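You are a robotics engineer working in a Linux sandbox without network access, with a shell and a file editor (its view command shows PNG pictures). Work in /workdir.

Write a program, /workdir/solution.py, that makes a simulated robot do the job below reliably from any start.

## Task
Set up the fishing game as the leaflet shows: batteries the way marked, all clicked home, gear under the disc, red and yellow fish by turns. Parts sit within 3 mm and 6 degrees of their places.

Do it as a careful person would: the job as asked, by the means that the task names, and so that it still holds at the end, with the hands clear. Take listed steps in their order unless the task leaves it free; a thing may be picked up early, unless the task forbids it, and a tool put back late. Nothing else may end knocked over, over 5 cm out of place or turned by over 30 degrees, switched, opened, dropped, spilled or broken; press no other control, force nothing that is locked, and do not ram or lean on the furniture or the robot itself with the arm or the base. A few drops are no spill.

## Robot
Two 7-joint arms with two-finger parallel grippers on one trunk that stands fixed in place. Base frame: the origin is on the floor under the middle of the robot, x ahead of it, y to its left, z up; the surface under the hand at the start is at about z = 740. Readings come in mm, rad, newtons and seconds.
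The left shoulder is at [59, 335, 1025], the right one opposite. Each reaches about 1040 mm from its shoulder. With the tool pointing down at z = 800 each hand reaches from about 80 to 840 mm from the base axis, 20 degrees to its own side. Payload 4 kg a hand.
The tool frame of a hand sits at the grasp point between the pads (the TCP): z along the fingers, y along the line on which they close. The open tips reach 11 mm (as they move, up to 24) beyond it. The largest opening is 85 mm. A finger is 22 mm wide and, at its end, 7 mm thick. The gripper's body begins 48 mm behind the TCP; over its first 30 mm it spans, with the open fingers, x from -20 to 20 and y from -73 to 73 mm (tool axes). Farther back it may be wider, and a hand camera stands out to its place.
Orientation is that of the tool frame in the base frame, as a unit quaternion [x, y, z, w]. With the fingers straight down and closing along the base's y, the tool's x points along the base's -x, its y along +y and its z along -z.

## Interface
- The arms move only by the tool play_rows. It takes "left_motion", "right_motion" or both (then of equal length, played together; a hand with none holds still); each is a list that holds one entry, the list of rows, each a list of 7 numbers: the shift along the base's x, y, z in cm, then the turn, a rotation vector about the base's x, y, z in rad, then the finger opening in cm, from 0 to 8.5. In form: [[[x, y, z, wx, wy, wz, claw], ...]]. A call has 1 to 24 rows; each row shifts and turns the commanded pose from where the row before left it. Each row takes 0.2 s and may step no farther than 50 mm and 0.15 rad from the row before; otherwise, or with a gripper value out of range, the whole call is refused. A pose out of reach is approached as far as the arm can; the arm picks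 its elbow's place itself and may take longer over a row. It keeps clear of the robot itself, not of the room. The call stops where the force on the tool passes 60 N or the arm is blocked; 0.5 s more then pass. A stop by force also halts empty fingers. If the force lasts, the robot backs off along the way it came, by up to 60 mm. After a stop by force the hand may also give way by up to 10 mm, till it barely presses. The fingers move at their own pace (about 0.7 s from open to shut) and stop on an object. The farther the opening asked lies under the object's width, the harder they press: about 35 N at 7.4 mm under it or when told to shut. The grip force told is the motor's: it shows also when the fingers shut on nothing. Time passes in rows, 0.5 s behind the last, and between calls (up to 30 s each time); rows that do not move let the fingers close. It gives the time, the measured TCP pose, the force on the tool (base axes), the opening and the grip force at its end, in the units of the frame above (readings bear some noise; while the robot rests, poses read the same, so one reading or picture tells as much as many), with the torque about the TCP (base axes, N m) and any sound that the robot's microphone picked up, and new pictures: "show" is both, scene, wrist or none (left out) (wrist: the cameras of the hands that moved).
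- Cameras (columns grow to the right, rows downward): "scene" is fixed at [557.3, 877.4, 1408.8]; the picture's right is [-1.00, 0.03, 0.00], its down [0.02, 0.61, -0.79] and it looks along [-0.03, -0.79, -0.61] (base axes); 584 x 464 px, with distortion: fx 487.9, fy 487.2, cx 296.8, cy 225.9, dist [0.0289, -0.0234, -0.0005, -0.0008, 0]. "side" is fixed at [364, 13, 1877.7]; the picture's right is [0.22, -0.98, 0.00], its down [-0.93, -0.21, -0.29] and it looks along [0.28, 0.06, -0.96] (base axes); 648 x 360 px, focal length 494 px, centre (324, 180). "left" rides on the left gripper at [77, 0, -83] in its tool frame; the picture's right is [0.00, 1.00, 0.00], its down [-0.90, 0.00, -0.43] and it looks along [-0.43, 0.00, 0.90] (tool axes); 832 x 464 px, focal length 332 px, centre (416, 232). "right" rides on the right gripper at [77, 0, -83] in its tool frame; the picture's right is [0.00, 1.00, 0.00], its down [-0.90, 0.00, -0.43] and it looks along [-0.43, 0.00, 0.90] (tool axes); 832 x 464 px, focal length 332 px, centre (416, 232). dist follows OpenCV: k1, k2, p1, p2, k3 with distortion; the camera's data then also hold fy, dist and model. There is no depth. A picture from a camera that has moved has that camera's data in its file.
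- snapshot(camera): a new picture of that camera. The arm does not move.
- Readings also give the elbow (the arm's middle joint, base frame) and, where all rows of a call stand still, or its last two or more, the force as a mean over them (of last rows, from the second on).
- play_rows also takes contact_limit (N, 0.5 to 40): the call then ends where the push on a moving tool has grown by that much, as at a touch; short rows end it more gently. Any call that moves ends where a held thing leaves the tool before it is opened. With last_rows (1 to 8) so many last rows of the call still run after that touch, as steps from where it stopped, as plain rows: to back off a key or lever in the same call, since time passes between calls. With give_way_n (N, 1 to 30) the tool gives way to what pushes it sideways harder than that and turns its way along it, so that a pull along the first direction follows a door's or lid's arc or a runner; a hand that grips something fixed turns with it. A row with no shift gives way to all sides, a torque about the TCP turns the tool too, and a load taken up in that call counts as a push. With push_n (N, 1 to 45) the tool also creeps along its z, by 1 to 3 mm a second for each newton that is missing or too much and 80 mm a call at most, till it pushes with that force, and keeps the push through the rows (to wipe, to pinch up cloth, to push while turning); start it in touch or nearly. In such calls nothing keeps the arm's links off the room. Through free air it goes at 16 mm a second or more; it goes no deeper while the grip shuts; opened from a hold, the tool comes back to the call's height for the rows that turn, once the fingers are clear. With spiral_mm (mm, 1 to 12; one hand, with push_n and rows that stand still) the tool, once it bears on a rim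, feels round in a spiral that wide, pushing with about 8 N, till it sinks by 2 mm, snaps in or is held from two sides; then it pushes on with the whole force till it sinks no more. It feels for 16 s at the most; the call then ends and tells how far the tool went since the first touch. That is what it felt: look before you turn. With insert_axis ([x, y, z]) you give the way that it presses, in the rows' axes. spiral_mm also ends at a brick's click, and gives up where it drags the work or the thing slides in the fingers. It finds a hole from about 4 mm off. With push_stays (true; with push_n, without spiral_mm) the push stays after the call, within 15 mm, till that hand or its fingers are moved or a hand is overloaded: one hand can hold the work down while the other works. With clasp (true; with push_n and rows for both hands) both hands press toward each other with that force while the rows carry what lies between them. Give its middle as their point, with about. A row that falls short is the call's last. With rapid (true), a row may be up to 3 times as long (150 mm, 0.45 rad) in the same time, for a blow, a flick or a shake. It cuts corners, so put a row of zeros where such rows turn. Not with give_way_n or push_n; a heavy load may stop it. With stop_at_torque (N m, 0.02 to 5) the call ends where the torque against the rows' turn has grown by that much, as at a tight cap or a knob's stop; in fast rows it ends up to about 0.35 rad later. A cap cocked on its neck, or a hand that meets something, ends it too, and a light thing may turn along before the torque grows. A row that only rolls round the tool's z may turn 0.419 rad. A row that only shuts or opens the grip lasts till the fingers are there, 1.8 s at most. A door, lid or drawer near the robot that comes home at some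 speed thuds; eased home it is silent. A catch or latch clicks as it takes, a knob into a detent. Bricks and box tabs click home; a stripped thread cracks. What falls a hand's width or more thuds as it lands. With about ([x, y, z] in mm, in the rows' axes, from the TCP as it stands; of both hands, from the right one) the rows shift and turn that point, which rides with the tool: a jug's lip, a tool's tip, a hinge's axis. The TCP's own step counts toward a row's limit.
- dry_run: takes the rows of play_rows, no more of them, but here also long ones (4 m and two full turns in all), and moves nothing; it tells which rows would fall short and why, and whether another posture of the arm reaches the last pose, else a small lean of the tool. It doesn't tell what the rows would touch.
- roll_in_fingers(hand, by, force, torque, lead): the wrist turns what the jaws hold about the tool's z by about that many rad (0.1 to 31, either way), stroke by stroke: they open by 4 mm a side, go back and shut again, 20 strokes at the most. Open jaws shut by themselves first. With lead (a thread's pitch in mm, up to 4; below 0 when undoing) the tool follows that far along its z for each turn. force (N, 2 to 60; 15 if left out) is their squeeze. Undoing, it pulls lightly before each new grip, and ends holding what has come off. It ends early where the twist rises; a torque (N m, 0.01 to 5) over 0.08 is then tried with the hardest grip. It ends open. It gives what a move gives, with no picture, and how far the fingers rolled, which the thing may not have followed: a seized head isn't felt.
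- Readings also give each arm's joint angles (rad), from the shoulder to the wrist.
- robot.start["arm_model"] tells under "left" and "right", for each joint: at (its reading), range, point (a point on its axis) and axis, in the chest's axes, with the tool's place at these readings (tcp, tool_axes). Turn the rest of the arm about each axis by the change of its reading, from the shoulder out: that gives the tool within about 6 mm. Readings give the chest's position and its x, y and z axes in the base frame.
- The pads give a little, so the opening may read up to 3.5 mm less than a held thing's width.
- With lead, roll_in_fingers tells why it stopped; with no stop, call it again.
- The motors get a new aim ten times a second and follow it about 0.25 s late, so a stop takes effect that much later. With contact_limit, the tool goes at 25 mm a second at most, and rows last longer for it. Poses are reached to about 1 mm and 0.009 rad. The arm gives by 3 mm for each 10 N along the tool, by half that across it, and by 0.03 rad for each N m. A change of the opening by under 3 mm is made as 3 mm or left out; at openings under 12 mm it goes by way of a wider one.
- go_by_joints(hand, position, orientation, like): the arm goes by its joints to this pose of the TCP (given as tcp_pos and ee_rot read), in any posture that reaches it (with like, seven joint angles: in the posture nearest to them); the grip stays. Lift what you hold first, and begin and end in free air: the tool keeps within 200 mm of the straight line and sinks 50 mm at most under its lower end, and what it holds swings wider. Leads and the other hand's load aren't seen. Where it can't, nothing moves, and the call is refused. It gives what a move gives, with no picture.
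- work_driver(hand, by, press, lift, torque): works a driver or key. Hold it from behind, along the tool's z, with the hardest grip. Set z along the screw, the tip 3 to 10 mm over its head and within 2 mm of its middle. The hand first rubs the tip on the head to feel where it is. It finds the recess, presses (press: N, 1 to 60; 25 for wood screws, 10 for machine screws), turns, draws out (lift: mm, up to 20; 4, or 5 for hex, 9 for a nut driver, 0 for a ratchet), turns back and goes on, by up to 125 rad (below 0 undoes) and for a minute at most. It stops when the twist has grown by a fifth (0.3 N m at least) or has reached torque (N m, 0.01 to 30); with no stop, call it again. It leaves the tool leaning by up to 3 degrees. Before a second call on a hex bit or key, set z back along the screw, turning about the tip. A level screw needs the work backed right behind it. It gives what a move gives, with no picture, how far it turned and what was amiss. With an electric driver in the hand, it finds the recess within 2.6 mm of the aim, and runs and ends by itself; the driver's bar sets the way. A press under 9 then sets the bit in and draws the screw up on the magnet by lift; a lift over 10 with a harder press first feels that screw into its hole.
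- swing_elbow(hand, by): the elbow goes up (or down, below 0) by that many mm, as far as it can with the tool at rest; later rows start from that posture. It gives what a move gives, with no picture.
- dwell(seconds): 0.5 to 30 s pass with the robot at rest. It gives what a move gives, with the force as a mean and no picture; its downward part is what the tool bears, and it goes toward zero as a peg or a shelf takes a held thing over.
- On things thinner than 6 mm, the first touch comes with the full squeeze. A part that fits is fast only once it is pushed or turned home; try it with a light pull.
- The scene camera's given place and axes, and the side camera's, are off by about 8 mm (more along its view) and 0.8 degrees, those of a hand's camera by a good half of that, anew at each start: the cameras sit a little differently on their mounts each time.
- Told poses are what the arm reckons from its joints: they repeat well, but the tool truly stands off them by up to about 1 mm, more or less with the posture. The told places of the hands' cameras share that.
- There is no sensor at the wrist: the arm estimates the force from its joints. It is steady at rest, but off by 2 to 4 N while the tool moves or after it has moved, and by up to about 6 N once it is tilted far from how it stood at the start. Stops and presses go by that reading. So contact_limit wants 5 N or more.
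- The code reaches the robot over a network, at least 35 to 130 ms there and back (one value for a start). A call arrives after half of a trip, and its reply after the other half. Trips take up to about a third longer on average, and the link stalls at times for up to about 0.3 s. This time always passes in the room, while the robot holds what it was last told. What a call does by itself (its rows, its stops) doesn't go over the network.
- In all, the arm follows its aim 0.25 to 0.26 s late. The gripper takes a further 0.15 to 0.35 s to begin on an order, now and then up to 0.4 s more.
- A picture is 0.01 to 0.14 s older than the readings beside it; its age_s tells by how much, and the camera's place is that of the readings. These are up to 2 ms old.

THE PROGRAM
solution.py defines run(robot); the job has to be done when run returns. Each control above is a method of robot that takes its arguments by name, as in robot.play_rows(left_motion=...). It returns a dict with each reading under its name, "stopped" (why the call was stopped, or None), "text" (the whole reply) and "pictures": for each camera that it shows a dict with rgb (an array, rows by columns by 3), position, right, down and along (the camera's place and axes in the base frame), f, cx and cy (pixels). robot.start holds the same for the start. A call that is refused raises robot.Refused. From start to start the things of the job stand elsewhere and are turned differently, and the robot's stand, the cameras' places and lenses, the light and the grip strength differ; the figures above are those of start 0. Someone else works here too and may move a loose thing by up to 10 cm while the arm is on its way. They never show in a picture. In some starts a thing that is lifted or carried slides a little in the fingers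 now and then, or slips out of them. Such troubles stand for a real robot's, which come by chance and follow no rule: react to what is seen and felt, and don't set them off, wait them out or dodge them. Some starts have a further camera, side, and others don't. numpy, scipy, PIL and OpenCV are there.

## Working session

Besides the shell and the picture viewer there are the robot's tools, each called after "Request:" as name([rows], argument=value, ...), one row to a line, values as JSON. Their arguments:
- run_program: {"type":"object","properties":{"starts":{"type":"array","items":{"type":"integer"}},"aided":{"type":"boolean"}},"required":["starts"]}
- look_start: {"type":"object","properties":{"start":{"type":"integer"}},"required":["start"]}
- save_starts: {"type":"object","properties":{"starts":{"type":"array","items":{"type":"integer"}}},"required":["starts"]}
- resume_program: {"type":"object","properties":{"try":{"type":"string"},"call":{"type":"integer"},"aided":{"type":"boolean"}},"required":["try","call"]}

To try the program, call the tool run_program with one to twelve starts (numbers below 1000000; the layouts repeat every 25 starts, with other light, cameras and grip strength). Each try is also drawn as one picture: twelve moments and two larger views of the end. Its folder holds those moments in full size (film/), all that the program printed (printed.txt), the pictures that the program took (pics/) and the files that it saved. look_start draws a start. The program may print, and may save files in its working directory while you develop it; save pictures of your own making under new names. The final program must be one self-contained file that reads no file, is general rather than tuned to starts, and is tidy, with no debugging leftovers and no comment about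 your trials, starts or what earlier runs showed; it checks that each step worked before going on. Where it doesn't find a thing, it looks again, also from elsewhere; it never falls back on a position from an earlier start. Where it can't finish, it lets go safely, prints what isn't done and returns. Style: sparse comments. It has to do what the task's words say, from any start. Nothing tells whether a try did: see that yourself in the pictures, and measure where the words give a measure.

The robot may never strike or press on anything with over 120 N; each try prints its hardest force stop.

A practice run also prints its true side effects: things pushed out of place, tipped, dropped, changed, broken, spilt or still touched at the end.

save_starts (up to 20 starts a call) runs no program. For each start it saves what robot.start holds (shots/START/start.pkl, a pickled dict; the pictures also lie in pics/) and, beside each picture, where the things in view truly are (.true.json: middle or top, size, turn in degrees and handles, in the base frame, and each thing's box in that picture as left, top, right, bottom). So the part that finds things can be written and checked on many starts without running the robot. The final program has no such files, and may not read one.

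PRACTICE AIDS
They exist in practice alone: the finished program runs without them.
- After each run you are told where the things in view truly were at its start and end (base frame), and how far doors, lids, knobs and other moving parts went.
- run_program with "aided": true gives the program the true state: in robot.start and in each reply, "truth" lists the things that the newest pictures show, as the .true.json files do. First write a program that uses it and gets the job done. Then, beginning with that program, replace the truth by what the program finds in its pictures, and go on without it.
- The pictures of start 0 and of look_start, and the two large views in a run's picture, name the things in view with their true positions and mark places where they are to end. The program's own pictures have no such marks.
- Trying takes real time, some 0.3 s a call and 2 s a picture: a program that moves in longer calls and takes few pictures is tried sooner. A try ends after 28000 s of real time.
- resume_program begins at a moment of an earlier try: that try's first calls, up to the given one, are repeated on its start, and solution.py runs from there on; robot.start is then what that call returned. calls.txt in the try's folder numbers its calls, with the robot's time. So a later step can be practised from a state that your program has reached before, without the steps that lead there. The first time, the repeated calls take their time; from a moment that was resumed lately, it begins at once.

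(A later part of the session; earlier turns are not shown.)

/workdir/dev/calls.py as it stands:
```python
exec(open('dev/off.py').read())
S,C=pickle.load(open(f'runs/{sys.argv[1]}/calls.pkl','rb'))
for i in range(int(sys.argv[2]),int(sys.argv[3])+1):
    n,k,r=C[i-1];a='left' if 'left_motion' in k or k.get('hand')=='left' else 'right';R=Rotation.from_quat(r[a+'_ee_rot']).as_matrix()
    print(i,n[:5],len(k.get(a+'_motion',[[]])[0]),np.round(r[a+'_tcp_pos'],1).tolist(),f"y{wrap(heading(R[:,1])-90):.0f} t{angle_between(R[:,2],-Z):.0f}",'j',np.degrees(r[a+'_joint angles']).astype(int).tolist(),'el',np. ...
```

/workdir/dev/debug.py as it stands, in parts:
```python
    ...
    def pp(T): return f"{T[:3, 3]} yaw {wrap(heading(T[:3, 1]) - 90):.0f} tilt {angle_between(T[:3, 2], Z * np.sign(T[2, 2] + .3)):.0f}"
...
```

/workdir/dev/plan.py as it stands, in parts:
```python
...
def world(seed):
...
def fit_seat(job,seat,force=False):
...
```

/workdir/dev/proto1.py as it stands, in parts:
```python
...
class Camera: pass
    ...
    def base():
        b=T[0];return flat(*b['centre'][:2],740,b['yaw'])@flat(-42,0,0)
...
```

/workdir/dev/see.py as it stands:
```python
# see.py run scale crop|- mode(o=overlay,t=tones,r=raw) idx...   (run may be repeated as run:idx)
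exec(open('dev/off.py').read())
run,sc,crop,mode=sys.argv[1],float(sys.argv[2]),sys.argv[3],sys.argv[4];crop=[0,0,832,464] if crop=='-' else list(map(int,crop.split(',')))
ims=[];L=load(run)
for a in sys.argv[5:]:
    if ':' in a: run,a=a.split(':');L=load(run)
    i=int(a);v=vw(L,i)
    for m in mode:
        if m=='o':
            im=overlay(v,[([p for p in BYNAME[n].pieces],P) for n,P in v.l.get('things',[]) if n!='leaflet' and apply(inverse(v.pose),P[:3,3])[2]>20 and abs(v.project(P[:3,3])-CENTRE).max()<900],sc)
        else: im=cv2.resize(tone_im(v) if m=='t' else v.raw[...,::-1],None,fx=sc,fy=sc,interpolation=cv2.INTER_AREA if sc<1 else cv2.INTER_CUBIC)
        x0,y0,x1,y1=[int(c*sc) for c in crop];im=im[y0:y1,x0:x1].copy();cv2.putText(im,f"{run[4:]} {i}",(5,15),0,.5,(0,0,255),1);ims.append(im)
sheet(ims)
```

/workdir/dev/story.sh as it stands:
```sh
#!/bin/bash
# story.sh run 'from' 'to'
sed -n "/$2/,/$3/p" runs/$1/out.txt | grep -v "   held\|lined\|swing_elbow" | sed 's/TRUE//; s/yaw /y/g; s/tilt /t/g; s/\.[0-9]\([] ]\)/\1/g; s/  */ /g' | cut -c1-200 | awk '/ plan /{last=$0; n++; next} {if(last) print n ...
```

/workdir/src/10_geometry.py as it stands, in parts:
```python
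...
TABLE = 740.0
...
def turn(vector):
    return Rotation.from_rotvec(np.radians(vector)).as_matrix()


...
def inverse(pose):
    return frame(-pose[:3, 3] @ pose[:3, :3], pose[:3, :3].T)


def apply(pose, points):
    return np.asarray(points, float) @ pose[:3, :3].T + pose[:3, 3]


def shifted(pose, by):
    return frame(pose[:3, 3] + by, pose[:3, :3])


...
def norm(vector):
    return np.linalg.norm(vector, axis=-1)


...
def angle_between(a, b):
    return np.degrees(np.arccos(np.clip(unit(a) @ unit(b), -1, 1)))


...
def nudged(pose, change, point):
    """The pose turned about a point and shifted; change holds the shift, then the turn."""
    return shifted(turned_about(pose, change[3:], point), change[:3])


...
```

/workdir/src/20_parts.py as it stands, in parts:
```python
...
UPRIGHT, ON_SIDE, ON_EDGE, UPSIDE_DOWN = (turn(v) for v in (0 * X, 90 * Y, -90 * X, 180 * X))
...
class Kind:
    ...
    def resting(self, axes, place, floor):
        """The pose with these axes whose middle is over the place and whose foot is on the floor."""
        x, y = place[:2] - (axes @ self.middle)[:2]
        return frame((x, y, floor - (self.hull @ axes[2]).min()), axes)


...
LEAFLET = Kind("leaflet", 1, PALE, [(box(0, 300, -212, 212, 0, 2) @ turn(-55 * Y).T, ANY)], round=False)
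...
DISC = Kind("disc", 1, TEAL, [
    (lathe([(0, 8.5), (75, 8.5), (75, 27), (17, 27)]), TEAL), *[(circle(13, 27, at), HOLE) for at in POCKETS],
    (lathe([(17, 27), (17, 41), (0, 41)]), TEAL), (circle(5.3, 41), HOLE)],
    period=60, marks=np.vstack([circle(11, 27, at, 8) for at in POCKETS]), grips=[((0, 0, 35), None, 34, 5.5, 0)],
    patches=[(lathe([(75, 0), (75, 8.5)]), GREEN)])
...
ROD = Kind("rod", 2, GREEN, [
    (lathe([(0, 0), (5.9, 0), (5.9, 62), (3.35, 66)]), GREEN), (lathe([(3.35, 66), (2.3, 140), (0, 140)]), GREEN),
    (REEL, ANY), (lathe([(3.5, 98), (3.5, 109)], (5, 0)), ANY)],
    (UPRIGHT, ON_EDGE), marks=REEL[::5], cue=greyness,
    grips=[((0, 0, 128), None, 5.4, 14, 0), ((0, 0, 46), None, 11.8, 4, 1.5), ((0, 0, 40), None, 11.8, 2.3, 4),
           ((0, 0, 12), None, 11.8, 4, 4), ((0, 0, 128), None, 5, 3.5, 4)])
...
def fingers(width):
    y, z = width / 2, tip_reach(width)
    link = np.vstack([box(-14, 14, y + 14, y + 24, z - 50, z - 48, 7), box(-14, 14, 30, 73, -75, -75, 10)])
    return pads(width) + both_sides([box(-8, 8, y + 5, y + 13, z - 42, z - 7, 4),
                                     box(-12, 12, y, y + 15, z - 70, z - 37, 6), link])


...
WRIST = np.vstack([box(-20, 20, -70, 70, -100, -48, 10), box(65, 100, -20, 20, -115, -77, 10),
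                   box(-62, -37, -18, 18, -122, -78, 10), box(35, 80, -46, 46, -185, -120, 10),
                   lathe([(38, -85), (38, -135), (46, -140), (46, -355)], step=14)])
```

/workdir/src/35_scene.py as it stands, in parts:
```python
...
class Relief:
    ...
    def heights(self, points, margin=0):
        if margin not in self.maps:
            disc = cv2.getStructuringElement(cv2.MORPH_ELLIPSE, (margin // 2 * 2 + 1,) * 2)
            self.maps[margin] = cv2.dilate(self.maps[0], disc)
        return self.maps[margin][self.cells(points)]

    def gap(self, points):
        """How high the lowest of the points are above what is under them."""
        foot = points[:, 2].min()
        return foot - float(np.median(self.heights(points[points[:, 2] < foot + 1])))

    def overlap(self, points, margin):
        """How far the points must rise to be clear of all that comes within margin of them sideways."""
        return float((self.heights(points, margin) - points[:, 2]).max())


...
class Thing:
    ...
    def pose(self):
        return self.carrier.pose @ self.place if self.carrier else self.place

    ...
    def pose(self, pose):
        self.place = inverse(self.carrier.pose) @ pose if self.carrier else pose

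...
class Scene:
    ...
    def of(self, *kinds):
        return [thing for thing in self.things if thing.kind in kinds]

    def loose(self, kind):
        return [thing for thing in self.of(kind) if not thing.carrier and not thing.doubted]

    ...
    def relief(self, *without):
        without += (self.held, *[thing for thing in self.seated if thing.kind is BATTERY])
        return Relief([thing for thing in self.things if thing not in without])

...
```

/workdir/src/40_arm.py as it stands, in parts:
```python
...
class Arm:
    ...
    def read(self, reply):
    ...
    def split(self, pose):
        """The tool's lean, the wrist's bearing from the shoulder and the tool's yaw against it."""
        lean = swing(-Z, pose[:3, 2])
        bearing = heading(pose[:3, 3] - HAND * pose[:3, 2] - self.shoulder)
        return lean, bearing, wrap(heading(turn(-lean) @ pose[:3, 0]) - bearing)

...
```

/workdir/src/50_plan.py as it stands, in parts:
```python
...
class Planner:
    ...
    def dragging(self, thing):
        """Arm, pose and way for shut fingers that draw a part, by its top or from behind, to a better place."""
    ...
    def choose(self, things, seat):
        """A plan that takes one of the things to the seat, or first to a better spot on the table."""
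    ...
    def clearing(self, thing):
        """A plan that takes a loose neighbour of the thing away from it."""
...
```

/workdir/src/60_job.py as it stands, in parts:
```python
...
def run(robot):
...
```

```bash
cd /workdir && sed -n 15,24p runs/018_start304/out.txt | cut -c1-250; sed -n 4,12p runs/018_start313/out.txt | cut -c1-250; python dev/see.py 018_start304 0.6 - rt 18 19 018_start313:11 12
```

```text
106s p16 c30  in_place True battery (1, True, 0.6)
112s p16 c32    TEXT heard: snap
114s p17 c34  press True short -0.3 TRUE d[-1.  -0.1 -0.2] yaw 7.0 tilt 5
114s p17 c34 DONE battery cpu 7
114s p17 c34   plan battery 0.6 (0.2s) right w 25.6 [ 464.6 -268.1  772.7] yaw 103 tilt 0 -> seat [592.4 -84.9 806.8] yaw -173 tilt 0 | thing [ 464.6 -268.1  752.8] yaw -77 tilt 90 TRUE d[-0.4  0.9 -0.2] yaw -74.0 tilt 0
119s p18 c35   plan battery 0.2 (0.1s) right w 25.6 [ 464.8 -268.2  772.7] yaw 106 tilt 0 -> seat [593.  -84.1 806.6] yaw -173 tilt 0 | thing [ 464.8 -268.2  752.7] yaw -74 tilt 90 TRUE d[-0.2  0.8 -0.3] yaw -74.0 tilt 0
125s p19 c37 TROUBLE in take the battery is not between the fingers [ 464.8 -268.   772.1] yaw 106 tilt 0 w 39.9
130s p20 c39    scene -battery[ 465. -268.  753.] +battery[ 454. -353.  753.]t90
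145s p22 c42    swing_elbow [-12.  26. -28. 105.  15.  52.  97.]
154s p23 c44   HUNT battery [ 465. -268.  753.] (0s) [0.9 1. ] askew False [ 454.2 -352.9  752.8] yaw -97 tilt 90 TRUE d[ 0.2  1.1 -0.2] yaw -97.0 tilt 54
47s p9 c14    scene +battery[1075.  537.  753.]t90 +battery[ 811. -339.  753.]t90 +hub cap[ 450. -490.  749.]t0
47s p9 c14    scene -red fish[723. 184. 752.] +red fish[715. 185. 760.]t0
47s p9 c14   plan battery 0.9 (0.3s) right w 25.6 [ 429.  -369.7  772.7] yaw 131 tilt 0 -> seat [ 635.2 -185.9  801.9] yaw 164 tilt 0 | thing [ 429.  -369.7  752.8] yaw -49 tilt 90 TRUE d[-0.   1.3 -0.2] yaw -47.0 tilt 0
73s p10 c15   plan battery 0.4 (0.1s) right w 25.6 [ 429.1 -370.8  772.6] yaw 133 tilt 0 -> seat [ 635.  -183.8  802. ] yaw 165 tilt 0 | thing [ 429.1 -370.8  752.7] yaw -47 tilt 90 TRUE d[ 0.1  0.2 -0.3] yaw -47.0 tilt 0
79s p11 c17   plan battery 0.4 (0.1s) right w 25.6 [ 429.1 -370.9  772.6] yaw 133 tilt 0 -> seat [ 635.2 -183.9  802. ] yaw 165 tilt 0 | thing [ 429.1 -370.9  752.7] yaw -47 tilt 90 TRUE d[ 0.1  0.1 -0.3] yaw -47.0 tilt 0
85s p12 c19 TROUBLE in take the battery is not between the fingers [ 429.3 -370.7  772.1] yaw 133 tilt 0 w 39.6
90s p13 c21    scene -battery[ 429. -371.  753.] +battery[ 496. -309.  753.]t90 +battery[ 163. -255.  753.]t90
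104s p15 c24    swing_elbow [-32.  23. -33. 112.  16.  50.  95.]
113s p16 c26   HUNT battery [ 429. -371.  753.] (0s) [0.8 1. ] askew False [ 496.3 -309.   752.7] yaw 63 tilt 90 TRUE d[-0.7  0.  -0.3] yaw 63.0 tilt 123
```

View /workdir/tmp/a.png

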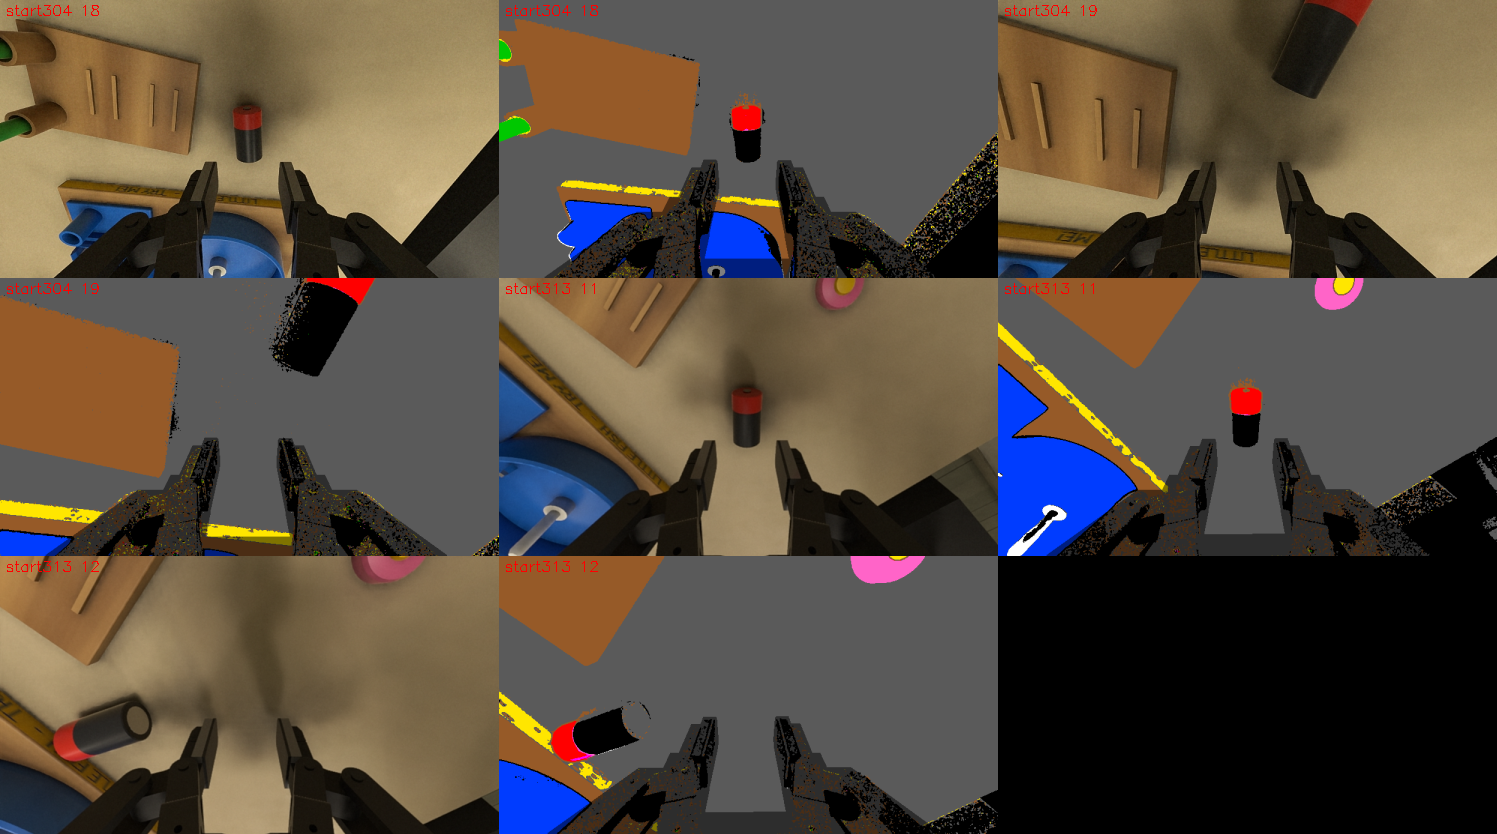

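```bash
cd /workdir && dev/story.sh 018_start311 ' p20 ' ' p80 ' 60
```

```text
(no output)
```

```bash
cd /workdir && dev/story.sh 018_start311 'INJECT' ' p80 ' 60
```

```text
98s p13 c23 INJECT battery
106s p13 c25 TROUBLE in line_up the battery has slipped out of the fingers [ 612 -107 841] y-102 t5 w 16.7
110s p14 c27 scene -rod[ 565. -299. 820.] +battery[ 651. -195. 753.]t90 +rod[ 669. -247. 820.]t0
116s p15 c28 scene -rod[ 706. -354. 746.] +rod[ 668. -304. 820.]t0
132s p17 c31 HUNT battery [ 612. -111. 821.] (0s) [0 1. ] askew False [ 650 -194 752] y-78 t90 d[-0 0 -0] y-78 t48
3x 153s p19 c37 plan battery 2 (0.1s) left w 25 [ 650 -191 774] y-79 t20 -> seat [671 -13 803] y18 t20 | thing [ 651 -195 752] y-79 t90 d[ 0 -0 -0] y-78 t48
164s p21 c42 took w 25.5
190s p24 c51 put battery short 0 d[-0 -0 -0] y17 t48
190s p24 c51 in_place True battery (1, True, 0.7)
202s p25 c54 TEXT heard: snap
204s p26 c56 press True short 0 d[-0 0 -0] y19 t44
204s p26 c56 DONE battery cpu 25
1x 204s p26 c56 plan battery inf (16.0s) [1022 134 752] y-89 t90
229s p27 c58 TROUBLE in dragging no hand can get at the battery [802 180 899] y168 t11 w 40.1
1x 234s p28 c60 plan battery inf (14.4s) [1022 134 752] y-89 t90
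252s p29 c61 TROUBLE in dragging no hand can get at the battery [803 180 908] y168 t11 w 70.0
1x 258s p30 c63 plan battery inf (14.8s) [1022 134 752] y-89 t90
276s p31 c64 TROUBLE in dragging no hand can get at the battery [802 180 909] y168 t11 w 70.0
1x 282s p32 c66 plan battery inf (14.8s) [1022 134 752] y-89 t90
300s p33 c67 TROUBLE in dragging no hand can get at the battery [803 180 909] y168 t11 w 70.0
1x 305s p34 c69 plan battery inf (15.1s) [1022 134 752] y-89 t90
324s p35 c70 TROUBLE in dragging no hand can get at the battery [803 180. 909] y168 t11 w 70.0
1x 329s p36 c72 plan battery inf (12.5s) [1022 134 752] y-89 t90
345s p37 c73 TROUBLE in dragging no hand can get at the battery [803 180. 909] y168 t11 w 70.0
1x 350s p38 c75 plan battery inf (13.2s) [1022 134 752] y-89 t90
367s p39 c76 TROUBLE in dragging no hand can get at the battery [803 180. 909] y168 t11 w 70.0
1x 372s p40 c78 plan battery inf (14.4s) [1022 134 752] y-89 t90
390s p41 c79 TROUBLE in dragging no hand can get at the battery [803 180 910] y168 t11 w 70.0
1x 395s p42 c81 plan battery inf (14.7s) [1022 134 752] y-89 t90
413s p43 c82 TROUBLE in dragging no hand can get at the battery [803 180. 910] y168 t12 w 70.0
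1x 418s p44 c84 plan battery inf (14.2s) [1022 134 752] y-89 t90
436s p45 c85 TROUBLE in dragging no hand can get at the battery [803 180. 910] y168 t12 w 70.0
1x 441s p46 c87 plan battery inf (15.3s) [1022 134 752] y-89 t90
460s p47 c88 TROUBLE in dragging no hand can get at the battery [803 180. 910] y168 t12 w 70.0
1x 465s p48 c90 plan battery inf (14.5s) [1022 134 752] y-89 t90
483s p49 c91 TROUBLE in dragging no hand can get at the battery [803 180. 910] y169 t12 w 70.0
483s p49 c91 TROUBLE GAVE UP the battery could not be fitted
1x 490s p49 c92 plan cover 0 (0.1s) right w 14 [ 530 -419 789] y-109 t0 -> seat [677 -25 817] y-161 t0 | thing [ 530 -419 740. ] y71 t0 d[ 0 -1 -0. ] y71 t0
496s p50 c94 scene +battery[ 708. -363. 753.]t90
2x 500s p51 c96 plan cover 0 (0.1s) right w 14 [ 530 -419 789] y-109 t0 -> seat [677 -25 817] y-161 t0 | thing [ 530 -419 739] y71 t0 d[ 0 -1 -0] y71 t0
510s p53 c101 took w 13.9
510s p53 c101 INJECT cover
517s p53 c103 TROUBLE in line_up the cover has slipped out of the fingers [678 -25 858] y-161 t0 w 4.1
522s p54 c105 scene +cover[ 668. -137. 758.]t0
526s p55 c106 scene +yellow fish[ 644. -152. 752.]t88
532s p56 c107 scene +yellow fish[ 711. -137. 752.]t88
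541s p57 c109 in_place False cover (4, False, 0.0)
548s p58 c110 scene +cover[ 669. -137. 758.]t0
564s p60 c113 HUNT cover [679. -26. 786.] (0s) [0 0] askew False [ 669 -137 740. ] y79 t0 d[ -4 -3 -14. ] y66 t18
2x 598s p61 c114 plan cover inf (21.2s) [ 669 -137 740. ] y79 t0
637s p63 c119 took w 5.1
654s p65 c126 put rod short 0 d[ 2 -0 -0. ] y-91 t0
1x 654s p65 c126 plan cover inf (19.3s) [ 669 -137 740. ] y79 t0
680s p66 c127 TROUBLE in dragging no hand can get at the cover [ 669 -137. 909] y-162 t0 w 15.0
1x 685s p67 c129 plan cover inf (18.6s) [ 671 -134 740. ] y72 t0
685s p67 c129 TROUBLE in dragging no hand can get at the cover [ 669 -136 909] y-162 t0 w 70.0
1x 709s p68 c131 plan cover inf (22.0s) [ 671 -134 740. ] y72 t0
709s p68 c131 TROUBLE in dragging no hand can get at the cover [ 669 -136 910. ] y-162 t0 w 70.0
1x 737s p69 c133 plan cover inf (22.8s) [ 671 -134 740. ] y72 t0
764s p70 c134 TROUBLE in dragging no hand can get at the cover [ 671 -134 909] y-162 t0 w 69.7
```

```bash
cd /workdir && dev/story.sh 018_start311 'INJECT hub' ' p170 ' 70 | cut -c1-170; python dev/see.py 018_start311 0.6 - r 27 58 59 60 103 104
```

```text
(no output)
```

View /workdir/tmp/a.png

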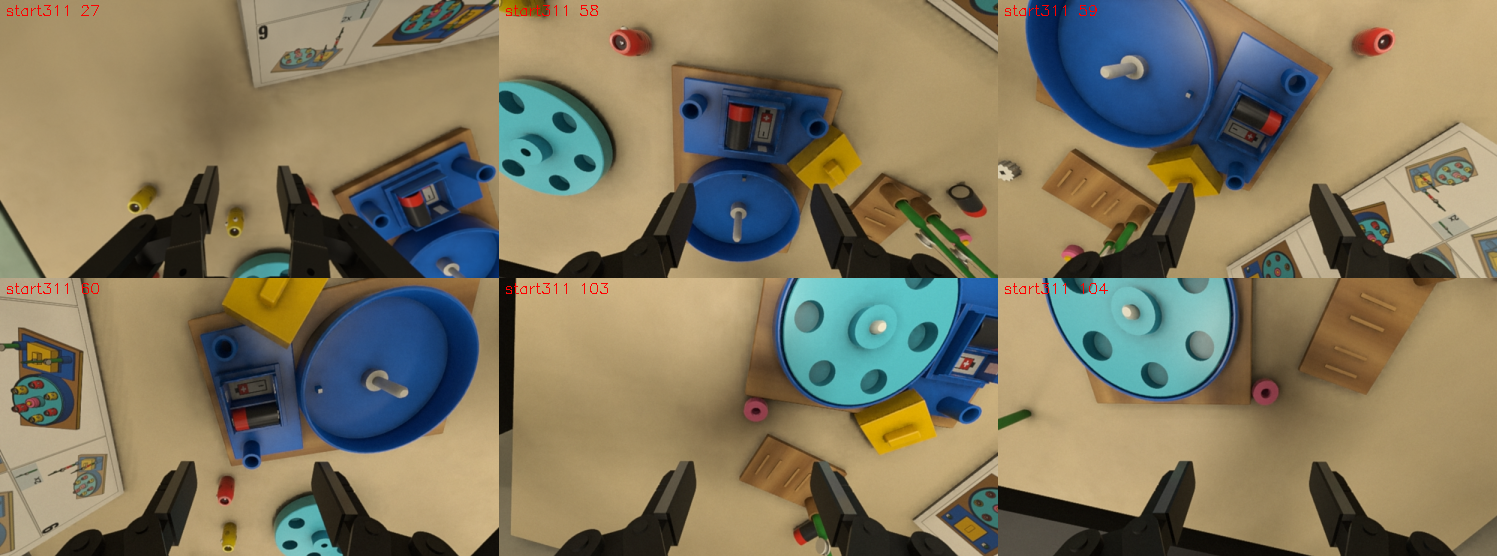

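```bash
cd /workdir && dev/story.sh 018_start311 ' p102 ' ' p166 ' 75 | cut -c1-190 | grep -v "scene\|TEXT"
```

```text
1103s p102 c204 took w 29.9
1108s p102 c205 STOP stopped in row 19 (right hand): the held thing left the tool; the commanded pose is now the measured one
1108s p102 c205 TROUBLE in line_up the hub cap has slipped out of the fingers [ 499 -185 856] y-62 t0 w 20.4
1136s p106 c212 HUNT hub cap [ 500. -186. 839.] (0s) [0 1. ] askew False [ 512 -198 758. ] y178 t0 d[-0 -0 -0. ] y-129 t170
7x 1339s p112 c227 plan hub cap 41 (32.8s) right w 29 [ 509 -192 772] y105 t30 -> TABLE [380 -59 765] y-45 t46 | thing [ 512 -200 758] y178 t14 d[-0 -0. 1. ] y-129 t170
1380s p114 c232 took w 29.6
1402s p117 c241 put hub cap short 0 d[-0 0 -0] y42 t84
2x 1438s p118 c243 plan hub cap 9 (17.9s) right w 29 [387 -69 774] y-44 t0 -> TABLE [396 -72 774] y-135 t0 | thing [382 -64 754] y-44 t90 d[-1. 0 -0] y42 t84
1465s p120 c248 took w 29.6
1478s p122 c254 put hub cap short -0 d[ 1. 0 -0] y-49 t84
1x 1478s p122 c254 plan hub cap 38 (26.0s) right w 29 [396 -71 774] y-136 t0 -> TABLE [499 75 774] y-135 t0 | thing [401 -66 754] y-136 t90 d[ 1. 0 -0] y-49 t84
1516s p124 c259 took w 29.2
1534s p127 c267 put hub cap short -0 d[ 0 0 -0] y-48 t84
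1x 1534s p127 c267 plan hub cap 38 (32.2s) right w 29 [499 75 774] y-139 t0 -> TABLE [514 75 774] y-135 t0 | thing [504 80 754] y-139 t90 d[ 0 0 -0] y-48 t84
1573s p129 c272 took w 29.6
1589s p132 c280 put hub cap short -0 d[ 0 1. -0] y-44 t84
1x 1589s p132 c280 plan hub cap 38 (31.7s) right w 29 [514 77 774] y-135 t0 -> TABLE [514 75 774] y-135 t0 | thing [519 82 754] y-135 t90 d[ 0 1. -0] y-44 t84
1628s p134 c285 took w 29.6
1640s p136 c292 put hub cap short -0 d[ 0. 0 -0] y-44 t84
1x 1640s p136 c292 plan hub cap 38 (31.1s) right w 29 [514 76 774] y-136 t0 -> TABLE [514 75 774] y-135 t0 | thing [519 81. 754] y-136 t90 d[ 0. 0 -0] y-44 t84
1680s p138 c297 took w 29.6
1692s p140 c304 put hub cap short -0 d[ 1. 0 -0] y-43 t84
1x 1692s p140 c304 plan hub cap 38 (30.0s) right w 29 [515 77 774] y-132 t0 -> TABLE [514 75 774] y-135 t0 | thing [520. 82 754] y-132 t90 d[ 1. 0 -0] y-43 t84
1732s p142 c309 took w 29.2
1745s p144 c316 put hub cap short 0 d[ 0 -0. -0] y-47 t84
1x 1745s p144 c316 plan hub cap 10 (18.2s) right w 29 [514 75 774] y-135 t0 -> TABLE [381 -43. 774] y-135 t0 | thing [519 80 754] y-135 t90 d[ 0 -0. -0] y-47 t84
1773s p146 c321 took w 29.2
1791s p149 c329 put hub cap short -0 d[ 0 0 -0] y-47 t84
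1x 1791s p149 c329 plan hub cap 38 (28.8s) right w 29 [382 -42 774] y-134 t0 -> TABLE [499 75 774] y-135 t0 | thing [387 -37 754] y-134 t90 d[ 0 0 -0] y-47 t84
1830s p151 c334 took w 29.6
1847s p154 c342 put hub cap short -0 d[ 0 0 -0] y-47 t84
1x 1847s p154 c342 plan hub cap 10 (16.9s) right w 29 [500 76. 774] y-137 t0 -> TABLE [381 -43. 774] y-135 t0 | thing [505 80 754] y-137 t90 d[ 0 0 -0] y-47 t84
1875s p156 c347 took w 29.2
1892s p159 c355 put hub cap short -0 d[ 0 0 -0] y-45 t84
1x 1892s p159 c355 plan hub cap 38 (28.5s) right w 29 [381 -42 774] y-135 t0 -> TABLE [499 75 774] y-135 t0 | thing [386 -37 754] y-135 t90 d[ 0 0 -0] y-45 t84
1930s p161 c360 took w 29.6
1948s p164 c368 put hub cap short -0 d[ 0 0 -0] y-46 t84
1948s p164 c368 TROUBLE GAVE UP the hub cap could not be fitted
1x 1955s p164 c370 plan red fish 0 (0.5s) left w 24 [676 335 782. ] y86 t0 -> seat [605 -51. 817] y64 t0 | thing [676 335 740. ] y41 t0 d[ 0 0 -0. ] y44 t0
```

```bash
cd /workdir && dev/story.sh 018_start304 'INJECT rod' ' p153 ' 45 | cut -c1-190 | grep -v "TEXT"; python dev/see.py 018_start304 0.6 - r 142 143 150 018_start313:196 197 198
```

```text
751s p126 c282 INJECT rod
756s p126 c284 TROUBLE in line_up the rod has slipped out of the fingers [ 586 -175 959] y-66 t0 w 0.0
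760s p127 c286 scene +rod[ 498. -215. 756.]t90
779s p130 c290 HUNT rod [ 587. -176. 892.] (0s) [0 1. ] askew False [ 558 -249 753] y149 t90 d[-1 -0 -0] y-121 t90
4x 809s p133 c297 plan rod 8 (2.6s) left w 11 [ 515 -225 772] y149 t20 -> seat [606 15 811] y-114 t66 | thing [ 558 -250 747] y150 t86 d[-0 -1. -1] y-121 t90
821s p135 c302 took w 12.2
864s p143 c323 TROUBLE in put the rod does not go in [607 12 855] y-114 t66 w 12.2
885s p146 c329 scene +rod[537. 1. 746.]t90
894s p147 c331 in_place False rod (4, False, 0.0)
913s p150 c335 HUNT rod [598. -6. 830.] (29s)
1x 913s p150 c335 plan rod inf (24.3s) [541 57 745] y78 t90
948s p151 c336 TROUBLE in dragging no hand can get at the rod [526. -11 899] y143 t0 w 70.3
1x 952s p152 c338 plan rod inf (23.9s) [544 71. 745] y78 t90
978s p153 c339 TROUBLE in dragging no hand can get at the rod [529 2 909] y145 t0 w 70.3
```

View /workdir/tmp/a.png

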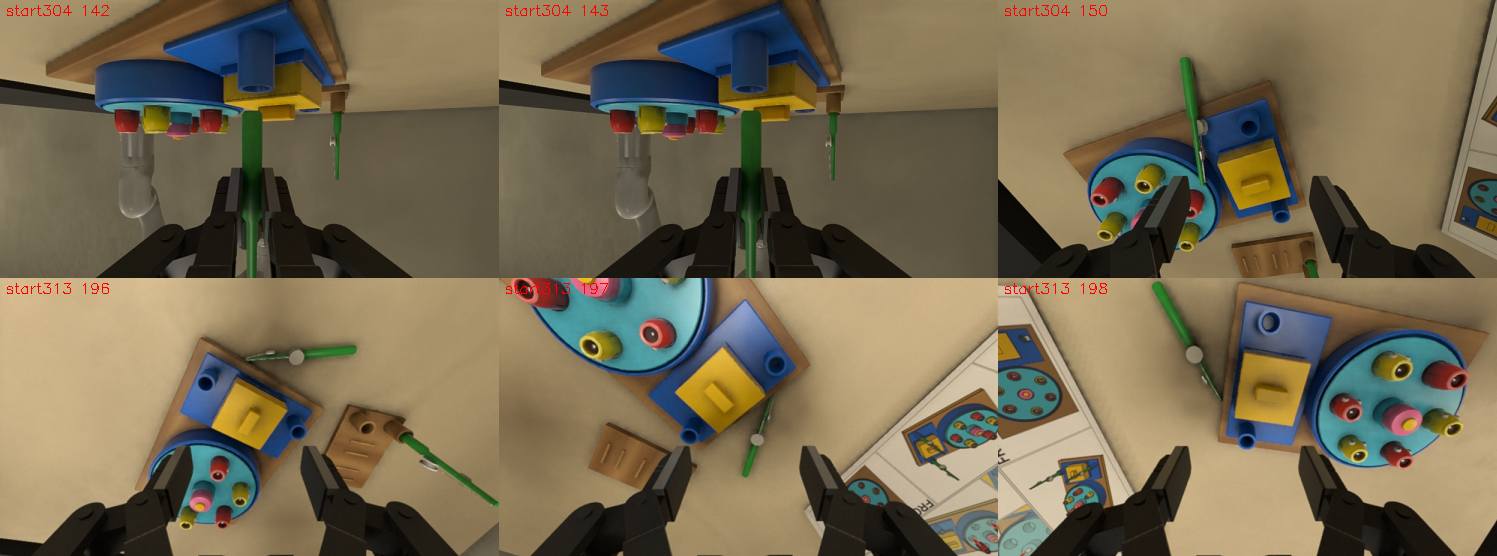

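```bash
cd /workdir && dev/story.sh 018_start313 ' p186 ' ' p201 ' 45 | cut -c1-190 | grep -v "TEXT"; python dev/calls.py 018_start304 305 326 | cut -c1-170; cat dev/plan.py
```

```text
1x 1345s p186 c428 plan yellow fish 0 (0.1s) right w 24 [529 -0 782] y-102 t0 -> seat [ 517 -217 817. ] y-32 t0 | thing [529 -0 740. ] y-87 t0 d[ 0 -0 0. ] y-86 t0
1354s p188 c433 took w 24.0
1373s p191 c441 put yellow fish short -0 d[ 0 -0 -0] y-16 t0
1373s p191 c441 in_place True yellow fish (1, True, 0.8)
1373s p191 c441 DONE yellow fish cpu 95
2x 1387s p192 c444 plan rod 0 (0.3s) right w 5 [ 648 -357. 888] y36 t0 -> seat [ 663. -142. 898] y119 t0 | thing [ 648 -357. 749] y-99 t0 d[ 1 0. -0] y-90 t0
1396s p194 c449 took w 5.1
1396s p194 c449 INJECT rod
1402s p194 c451 TROUBLE in line_up the rod has slipped out of the fingers [ 659 -190 960] y108 t0 w 0.0
1406s p195 c453 scene +rod[ 646. -357. 820.]t0 +rod[ 738. -317. 746.]t90
1412s p196 c454 scene -rod[ 646. -357. 820.]
1426s p198 c457 HUNT rod [ 660. -191. 892.] (15s) 0.86 askew True [ 736 -313 743] y110 t89 d[-0 0 -2] y19 t90
2x 1445s p199 c458 plan rod inf (28.6s) [ 736 -313 743] y-72 t90
1478s p200 c459 TROUBLE in dragging no hand can get at the rod [ 649 -412 932] y173 t0 w 24.9
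305 play_ 5 [605.1, 12.8, 855.5] y-113 t66 j [4, 71, -1, 52, -58, 89, -52] el [458, 306, 1158] F [0, -1, -2] w 12.2  
306 play_ 5 [604.8, 12.2, 845.8] y-114 t66 j [4, 72, -1, 52, -58, 89, -51] el [460, 305, 1152] F [1, -2, -2] w 12.2  
307 play_ 19 [605.2, 12.1, 841.2] y-114 t66 j [4, 73, -2, 50, -58, 90, -52] el [463, 306, 1142] F [0, -1, -2] w 12.2 stopped in row 8 (left hand): the force  
308 play_ 4 [604.4, 12.3, 855.1] y-114 t66 j [4, 71, -2, 52, -57, 89, -52] el [459, 306, 1157] F [0, -2, -2] w 12.2  
309 play_ 5 [605.3, 12.2, 845.5] y-114 t66 j [4, 72, -2, 51, -57, 89, -52] el [461, 305, 1150] F [1, -1, -1] w 12.2  
310 play_ 19 [605.2, 12.2, 841.5] y-114 t66 j [4, 73, -2, 50, -57, 90, -52] el [463, 305, 1144] F [1, -2, 0] w 12.2 stopped in row 8 (left hand): the force  
311 play_ 4 [605.2, 12.7, 855.2] y-114 t66 j [3, 71, -2, 52, -57, 89, -52] el [459, 308, 1156] F [1, -1, -2] w 12.2  
312 play_ 5 [607.0, 13.9, 845.0] y-114 t66 j [3, 73, -2, 50, -57, 90, -52] el [462, 308, 1146] F [1, 0, -2] w 12.2  
313 play_ 19 [606.2, 13.6, 841.4] y-114 t66 j [4, 73, -2, 50, -57, 90, -52] el [463, 307, 1144] F [0, -1, -1] w 12.2 stopped in row 8 (left hand): the force  
314 play_ 4 [606.5, 13.8, 855.6] y-114 t66 j [3, 72, -2, 50, -57, 90, -52] el [460, 308, 1153] F [0, -2, -1] w 12.2  
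315 play_ 5 [605.1, 11.3, 845.4] y-114 t66 j [4, 73, -2, 50, -57, 89, -52] el [462, 306, 1147] F [0, -1, -2] w 12.2  
316 play_ 19 [604.4, 10.5, 840.9] y-113 t66 j [4, 73, -2, 51, -57, 89, -52] el [462, 307, 1146] F [1, -1, -2] w 12.2 stopped in row 8 (left hand): the force  
317 play_ 4 [605.1, 10.9, 856.1] y-114 t66 j [4, 72, -3, 51, -57, 90, -53] el [460, 307, 1154] F [1, -2, -3] w 12.2  
318 play_ 5 [604.0, 13.4, 845.0] y-114 t66 j [3, 72, -3, 51, -57, 89, -52] el [462, 308, 1148] F [1, 0, -1] w 12.2  
319 play_ 19 [603.9, 12.8, 841.6] y-114 t66 j [3, 72, -3, 52, -57, 88, -51] el [462, 308, 1149] F [1, -2, 0] w 12.2 stopped in row 7 (left hand): the force  
320 play_ 4 [603.9, 13.4, 855.3] y-114 t66 j [3, 72, -3, 51, -57, 89, -52] el [460, 310, 1155] F [0, -2, -1] w 12.2  
321 play_ 5 [606.2, 11.5, 845.9] y-114 t66 j [3, 73, -3, 50, -57, 89, -52] el [462, 308, 1146] F [0, -1, -3] w 12.2  
322 play_ 19 [606.4, 12.2, 841.4] y-114 t66 j [3, 73, -3, 50, -56, 89, -52] el [463, 308, 1143] F [1, -1, -1] w 12.2 stopped in row 7 (left hand): the force  
323 play_ 4 [607.1, 12.5, 855.2] y-114 t66 j [3, 72, -3, 51, -56, 89, -53] el [460, 309, 1154] F [0, -1, -2] w 12.2  
324 play_ 24 [606.3, 12.7, 841.5] y-114 t66 j [3, 73, -3, 50, -56, 88, -52] el [463, 310, 1145] F [-1, -1, 0] w 12.2 stopped in row 6 (left hand): the force  
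325 play_ 3 [606.3, 12.7, 841.5] y-114 t66 j [3, 73, -3, 50, -56, 88, -52] el [463, 310, 1145] F [-1, -1, -1] w 21.7  
326 play_ 9 [606.4, 12.5, 966.1] y-114 t66 j [3, 62, -4, 50, -56, 94, -62] el [434, 314, 1217] F [2, -1, -1] w 21.7  
# planner over true layouts (seed<25) or re-scattered ones (seed>=25)
exec(open('dev/off.py').read())
import tools_layout
LF=pickle.load(open('tmp/leaflets.pkl','rb'))
class Rb: start=pickle.load(open('shots/0/start.pkl','rb'))
def world(seed):
    s=seed%25;job=Job(Rb);sc=job.scene;rng=np.random.default_rng(seed)
    for a in job.arms: a.pose=a.aim=a.home
    for t in tools_layout.things(s):
        k,P=true_pose(t)
        if k is BASE: sc.base.pose=P;sc.things.append(sc.base)
        else: sc.things.append(Thing(k,P))
    x,y,yaw=LF.get(s,(865,sc.base.middle[1],0));sc.things.append(Thing(LEAFLET,flat(x,y,TABLE,yaw)))
    if seed>=25:
        for th in sc.things:
            if th.kind.grips and th.kind is not ROD:
                r=sc.relief(th)
                for _ in range(30):
                    P=shifted(turned_about(th.pose,Z*rng.uniform(0,360),th.middle),np.r_[polar(rng.uniform(0,100),rng.uniform(0,360)),0])
                    P=th.kind.resting(P[:3,:3],P[:3,3],TABLE)
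                    if r.heights(apply(P,th.kind.skin),12).max()==TABLE and 400<P[0,3]<900 and abs(P[1,3])<560: th.pose=P;break
    job.read_mark=lambda y: 180*int(rng.integers(2))
    job.lay_out();return job,rng
def pp(T): return f"{T[:3, 3].round()} y{wrap(heading(T[:3, 1]) - 90):.0f} t{angle_between(T[:3, 2], Z * np.sign(T[2, 2] + .3)):.0f}"
def fit_seat(job,seat,force=False):
    sc=job.scene;log=[]
    if not seat.carrier: seat.carrier,=[t for t in sc.seated if t.kind is DISC]
    for _ in range(0 if force else 4):
        plan=job.planner.choose(sc.loose(seat.kind),seat)
        if not plan.arm: log.append('INF '+pp(sc.loose(seat.kind)[0].pose));force=True;break
        th=plan.thing;log.append(f"{plan.cost:.1f}{plan.arm.name[0]} w{plan.width} {pp(th.pose@inverse(plan.hold))} > {pp(plan.goal@inverse(plan.hold))}")
        th.pose=plan.goal
        if plan.seat.carrier: break
    else: force=True
    if force: th=sc.loose(seat.kind)[0]
    th.pose=seat.pose;th.attach(seat.carrier);sc.seated.append(th);return log,force
if __name__=='__main__' and 'plan.py' in sys.argv[0]:
    for seed in range(int(sys.argv[1]),int(sys.argv[2])):
        job,rng=world(seed);t=time.time();o=[]
        for seat in job.seats:
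            log,bad=fit_seat(job,seat)
            if bad or len(log)>2: o.append(f"\n   {seat.kind.name} {log}")
            elif len(log)>1: o.append(f"{seat.kind.name}:{log[0].split()[0]},{log[1].split()[0]}")
        print(seed,f"{time.time()-t:.0f}s",*o,flush=True)
```

```bash
cd /workdir && cp -r src tmp/src_d && cat > dev/drop.py <<'EOF'
# drop.py a b [kind]: planner on random rest poses near the base; prints failures and long chains
exec(open('dev/plan.py').read().split("if __name__")[0])
def scenario(seed,only=None):
    job,rng=world(seed%25);rng=np.random.default_rng(seed);sc=job.scene;sc.base.doubted=False
    i=rng.choice([i for i,s in enumerate(job.seats) if not only or only in s.kind.name])
    for s in job.seats[:i]: fit_seat(job,s,True)
    seat=job.seats[i]
    if not seat.carrier: seat.carrier,=[t for t in sc.seated if t.kind is DISC]
    k=seat.kind;th=sc.loose(k)[0];r=sc.relief(th)
    while 1:
        rest=k.rests[rng.integers(len(k.rests))] if k is not ROD else ON_EDGE
        P=k.resting(turn(Z*rng.uniform(0,360))@rest,seat.pose[:3,3]+np.r_[rng.normal(0,70,2),0],TABLE)
        skin=apply(P,k.skin);up=r.overlap(skin,0);P=shifted(P,up*Z);skin=apply(P,k.skin)
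        if abs(r.gap(skin))<1 and up<52 and np.mean(r.heights(skin[skin[:,2]<skin[:,2].min()+1])>skin[:,2].min()-2)>0.7: break
    th.pose=P;return job,seat,th
def solve(job,seat,th):
    log=[]
    for _ in range(7):
        plan=job.planner.choose([th],seat)
        if not plan.arm: plan=job.planner.clearing(th)
        if not plan.arm:
            try: arm,tool,way=job.planner.dragging(th)
            except Trouble:
                if getattr(job.planner,'daring',9)<2: job.planner.daring+=1;log.append('dare');continue
                return log+['STUCK'],False
            th.pose=shifted(th.pose,way*(1,1,0)*(1 if way[2]<0 else 1-(3+np.ptp(apply(th.pose,th.kind.skin)[:,2])/2)/norm(way[:2])));log.append(f'drag{norm(way):.0f}');continue
        t=plan.thing;log.append(f"{'' if t is th else 'CLR'}{plan.cost:.0f}{plan.arm.name[0]}:{angle_between((t.pose@inverse(plan.hold))[:3,2],-Z):.0f}>{angle_between((plan.goal@inverse(plan.hold))[:3,2],-Z):.0f}")
        if plan.seat.carrier: return log,True
        g=np.random.default_rng(len(log));t.pose=nudged(plan.goal,np.r_[g.normal(0,1.5,2),0,0,0,g.normal(0,3)],plan.goal[:3,3])
    return log,False
if 'drop.py' in sys.argv[0]:
    n=ok=0
    for seed in range(int(sys.argv[1]),int(sys.argv[2])):
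        job,seat,th=scenario(seed,sys.argv[3] if len(sys.argv)>3 else None);t=time.time()
        d=f"{seed} {th.kind.name} {apply(inverse(job.scene.base.pose),th.middle).round()} t{angle_between(th.pose[:3,2],Z):.0f}"
        log,good=solve(job,seat,th);n+=1;ok+=good
        print('ok  ' if good else 'FAIL',d,f"{time.time()-t:.0f}s",*log,flush=True)
    print('TOTAL',ok,n)
EOF
export OMP_NUM_THREADS=1 OPENBLAS_NUM_THREADS=1; (timeout 550 python dev/drop.py 0 60 > tmp/d1.txt 2>&1 &) ; timeout 550 python dev/drop.py 60 120 > tmp/d2.txt 2>&1; cat tmp/d1.txt tmp/d2.txt | grep -c ok; grep -h "FAIL\|TOTAL\|Error" tmp/d1.txt tmp/d2.txt; cat tmp/d1.txt tmp/d2.txt | grep "rod\|cap" | head -20
```

```text
27
FAIL 9 hub cap [-123.   19.    9.] t180 221s 43r:50>40 39l:0>0 39l:0>0 39l:0>0 39l:0>0 39l:0>0 39l:0>0
FAIL 15 rod [271.  28.   6.] t90 210s drag24 drag24 drag24 drag24 drag24 drag24 drag24
FAIL 61 hub cap [-19.  66.  59.] t180 241s 42r:50>40 39l:0>0 39l:0>0 39l:0>0 39l:0>0 39l:0>0 39l:0>0
FAIL 71 rod [ 165. -145.    6.] t90 226s drag24 drag24 drag24 drag24 drag24 drag24 drag24
ok   7 rod [108. 112.   6.] t90 49s drag24 7l:30>60
FAIL 9 hub cap [-123.   19.    9.] t180 221s 43r:50>40 39l:0>0 39l:0>0 39l:0>0 39l:0>0 39l:0>0 39l:0>0
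ok   13 rod [137. 194.   6.] t90 5s 7l:40>50
FAIL 15 rod [271.  28.   6.] t90 210s drag24 drag24 drag24 drag24 drag24 drag24 drag24
FAIL 61 hub cap [-19.  66.  59.] t180 241s 42r:50>40 39l:0>0 39l:0>0 39l:0>0 39l:0>0 39l:0>0 39l:0>0
ok   66 rod [100. -43.  57.] t90 0s 4r:40>50
FAIL 71 rod [ 165. -145.    6.] t90 226s drag24 drag24 drag24 drag24 drag24 drag24 drag24
ok   72 rod [ 220. -127.    6.] t90 4s 6r:40>50
```

```bash
cd /workdir && export OMP_NUM_THREADS=1 OPENBLAS_NUM_THREADS=1; cat > tmp/p.py <<'EOF'
exec(open('dev/drop.py').read())
import cProfile,pstats
job,seat,th=scenario(15)
print(th.middle, pp(th.pose), job.scene.of(LEAFLET)[0].pose[:3,3], len(WRIST), len(np.vstack(fingers(25))))
cProfile.run('job.planner.choose([th],seat);r=job.planner.dragging(th)','tmp/prof')
print(r[2],th.pose[:3,2])
pstats.Stats('tmp/prof').sort_stats('cumtime').print_stats(14)
EOF
python tmp/p.py | cut -c1-140 | grep -v "^$"
```

```text
[ 785.33 -100.6   745.86] [ 717. -114.  746.] y-79 t90 [869. -23. 740.] 1490 976
[-15.85  18.02  -1.5 ] [0.98 0.2  0.  ]
Thu Dec 24 05:54:07 2026    tmp/prof
         50244638 function calls (50241366 primitive calls) in 43.297 seconds
   Ordered by: cumulative time
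   List reduced from 200 to 14 due to restriction <14>
   ncalls  tottime  percall  cumtime  percall filename:lineno(function)
        1    0.000    0.000   43.317   43.317 {built-in method builtins.exec}
        1    0.002    0.002   43.317   43.317 <string>:1(<module>)
       42    0.404    0.010   42.272    1.006 src/50_plan.py:131(transfer)
        1    0.009    0.009   37.486   37.486 src/50_plan.py:210(choose)
     6682    1.022    0.000   18.532    0.003 src/50_plan.py:117(placing)
    32620    0.123    0.000   17.604    0.001 src/50_plan.py:99(cost)
    34695    0.168    0.000   14.659    0.000 src/40_arm.py:65(strain)
    46262    0.761    0.000   13.907    0.000 src/40_arm.py:48(posture)
   169360    3.181    0.000   13.119    0.000 src/10_geometry.py:30(turn_of)
        1    0.004    0.004    5.829    5.829 src/50_plan.py:164(dragging)
   880912    0.692    0.000    5.440    0.000 src/10_geometry.py:55(norm)
```

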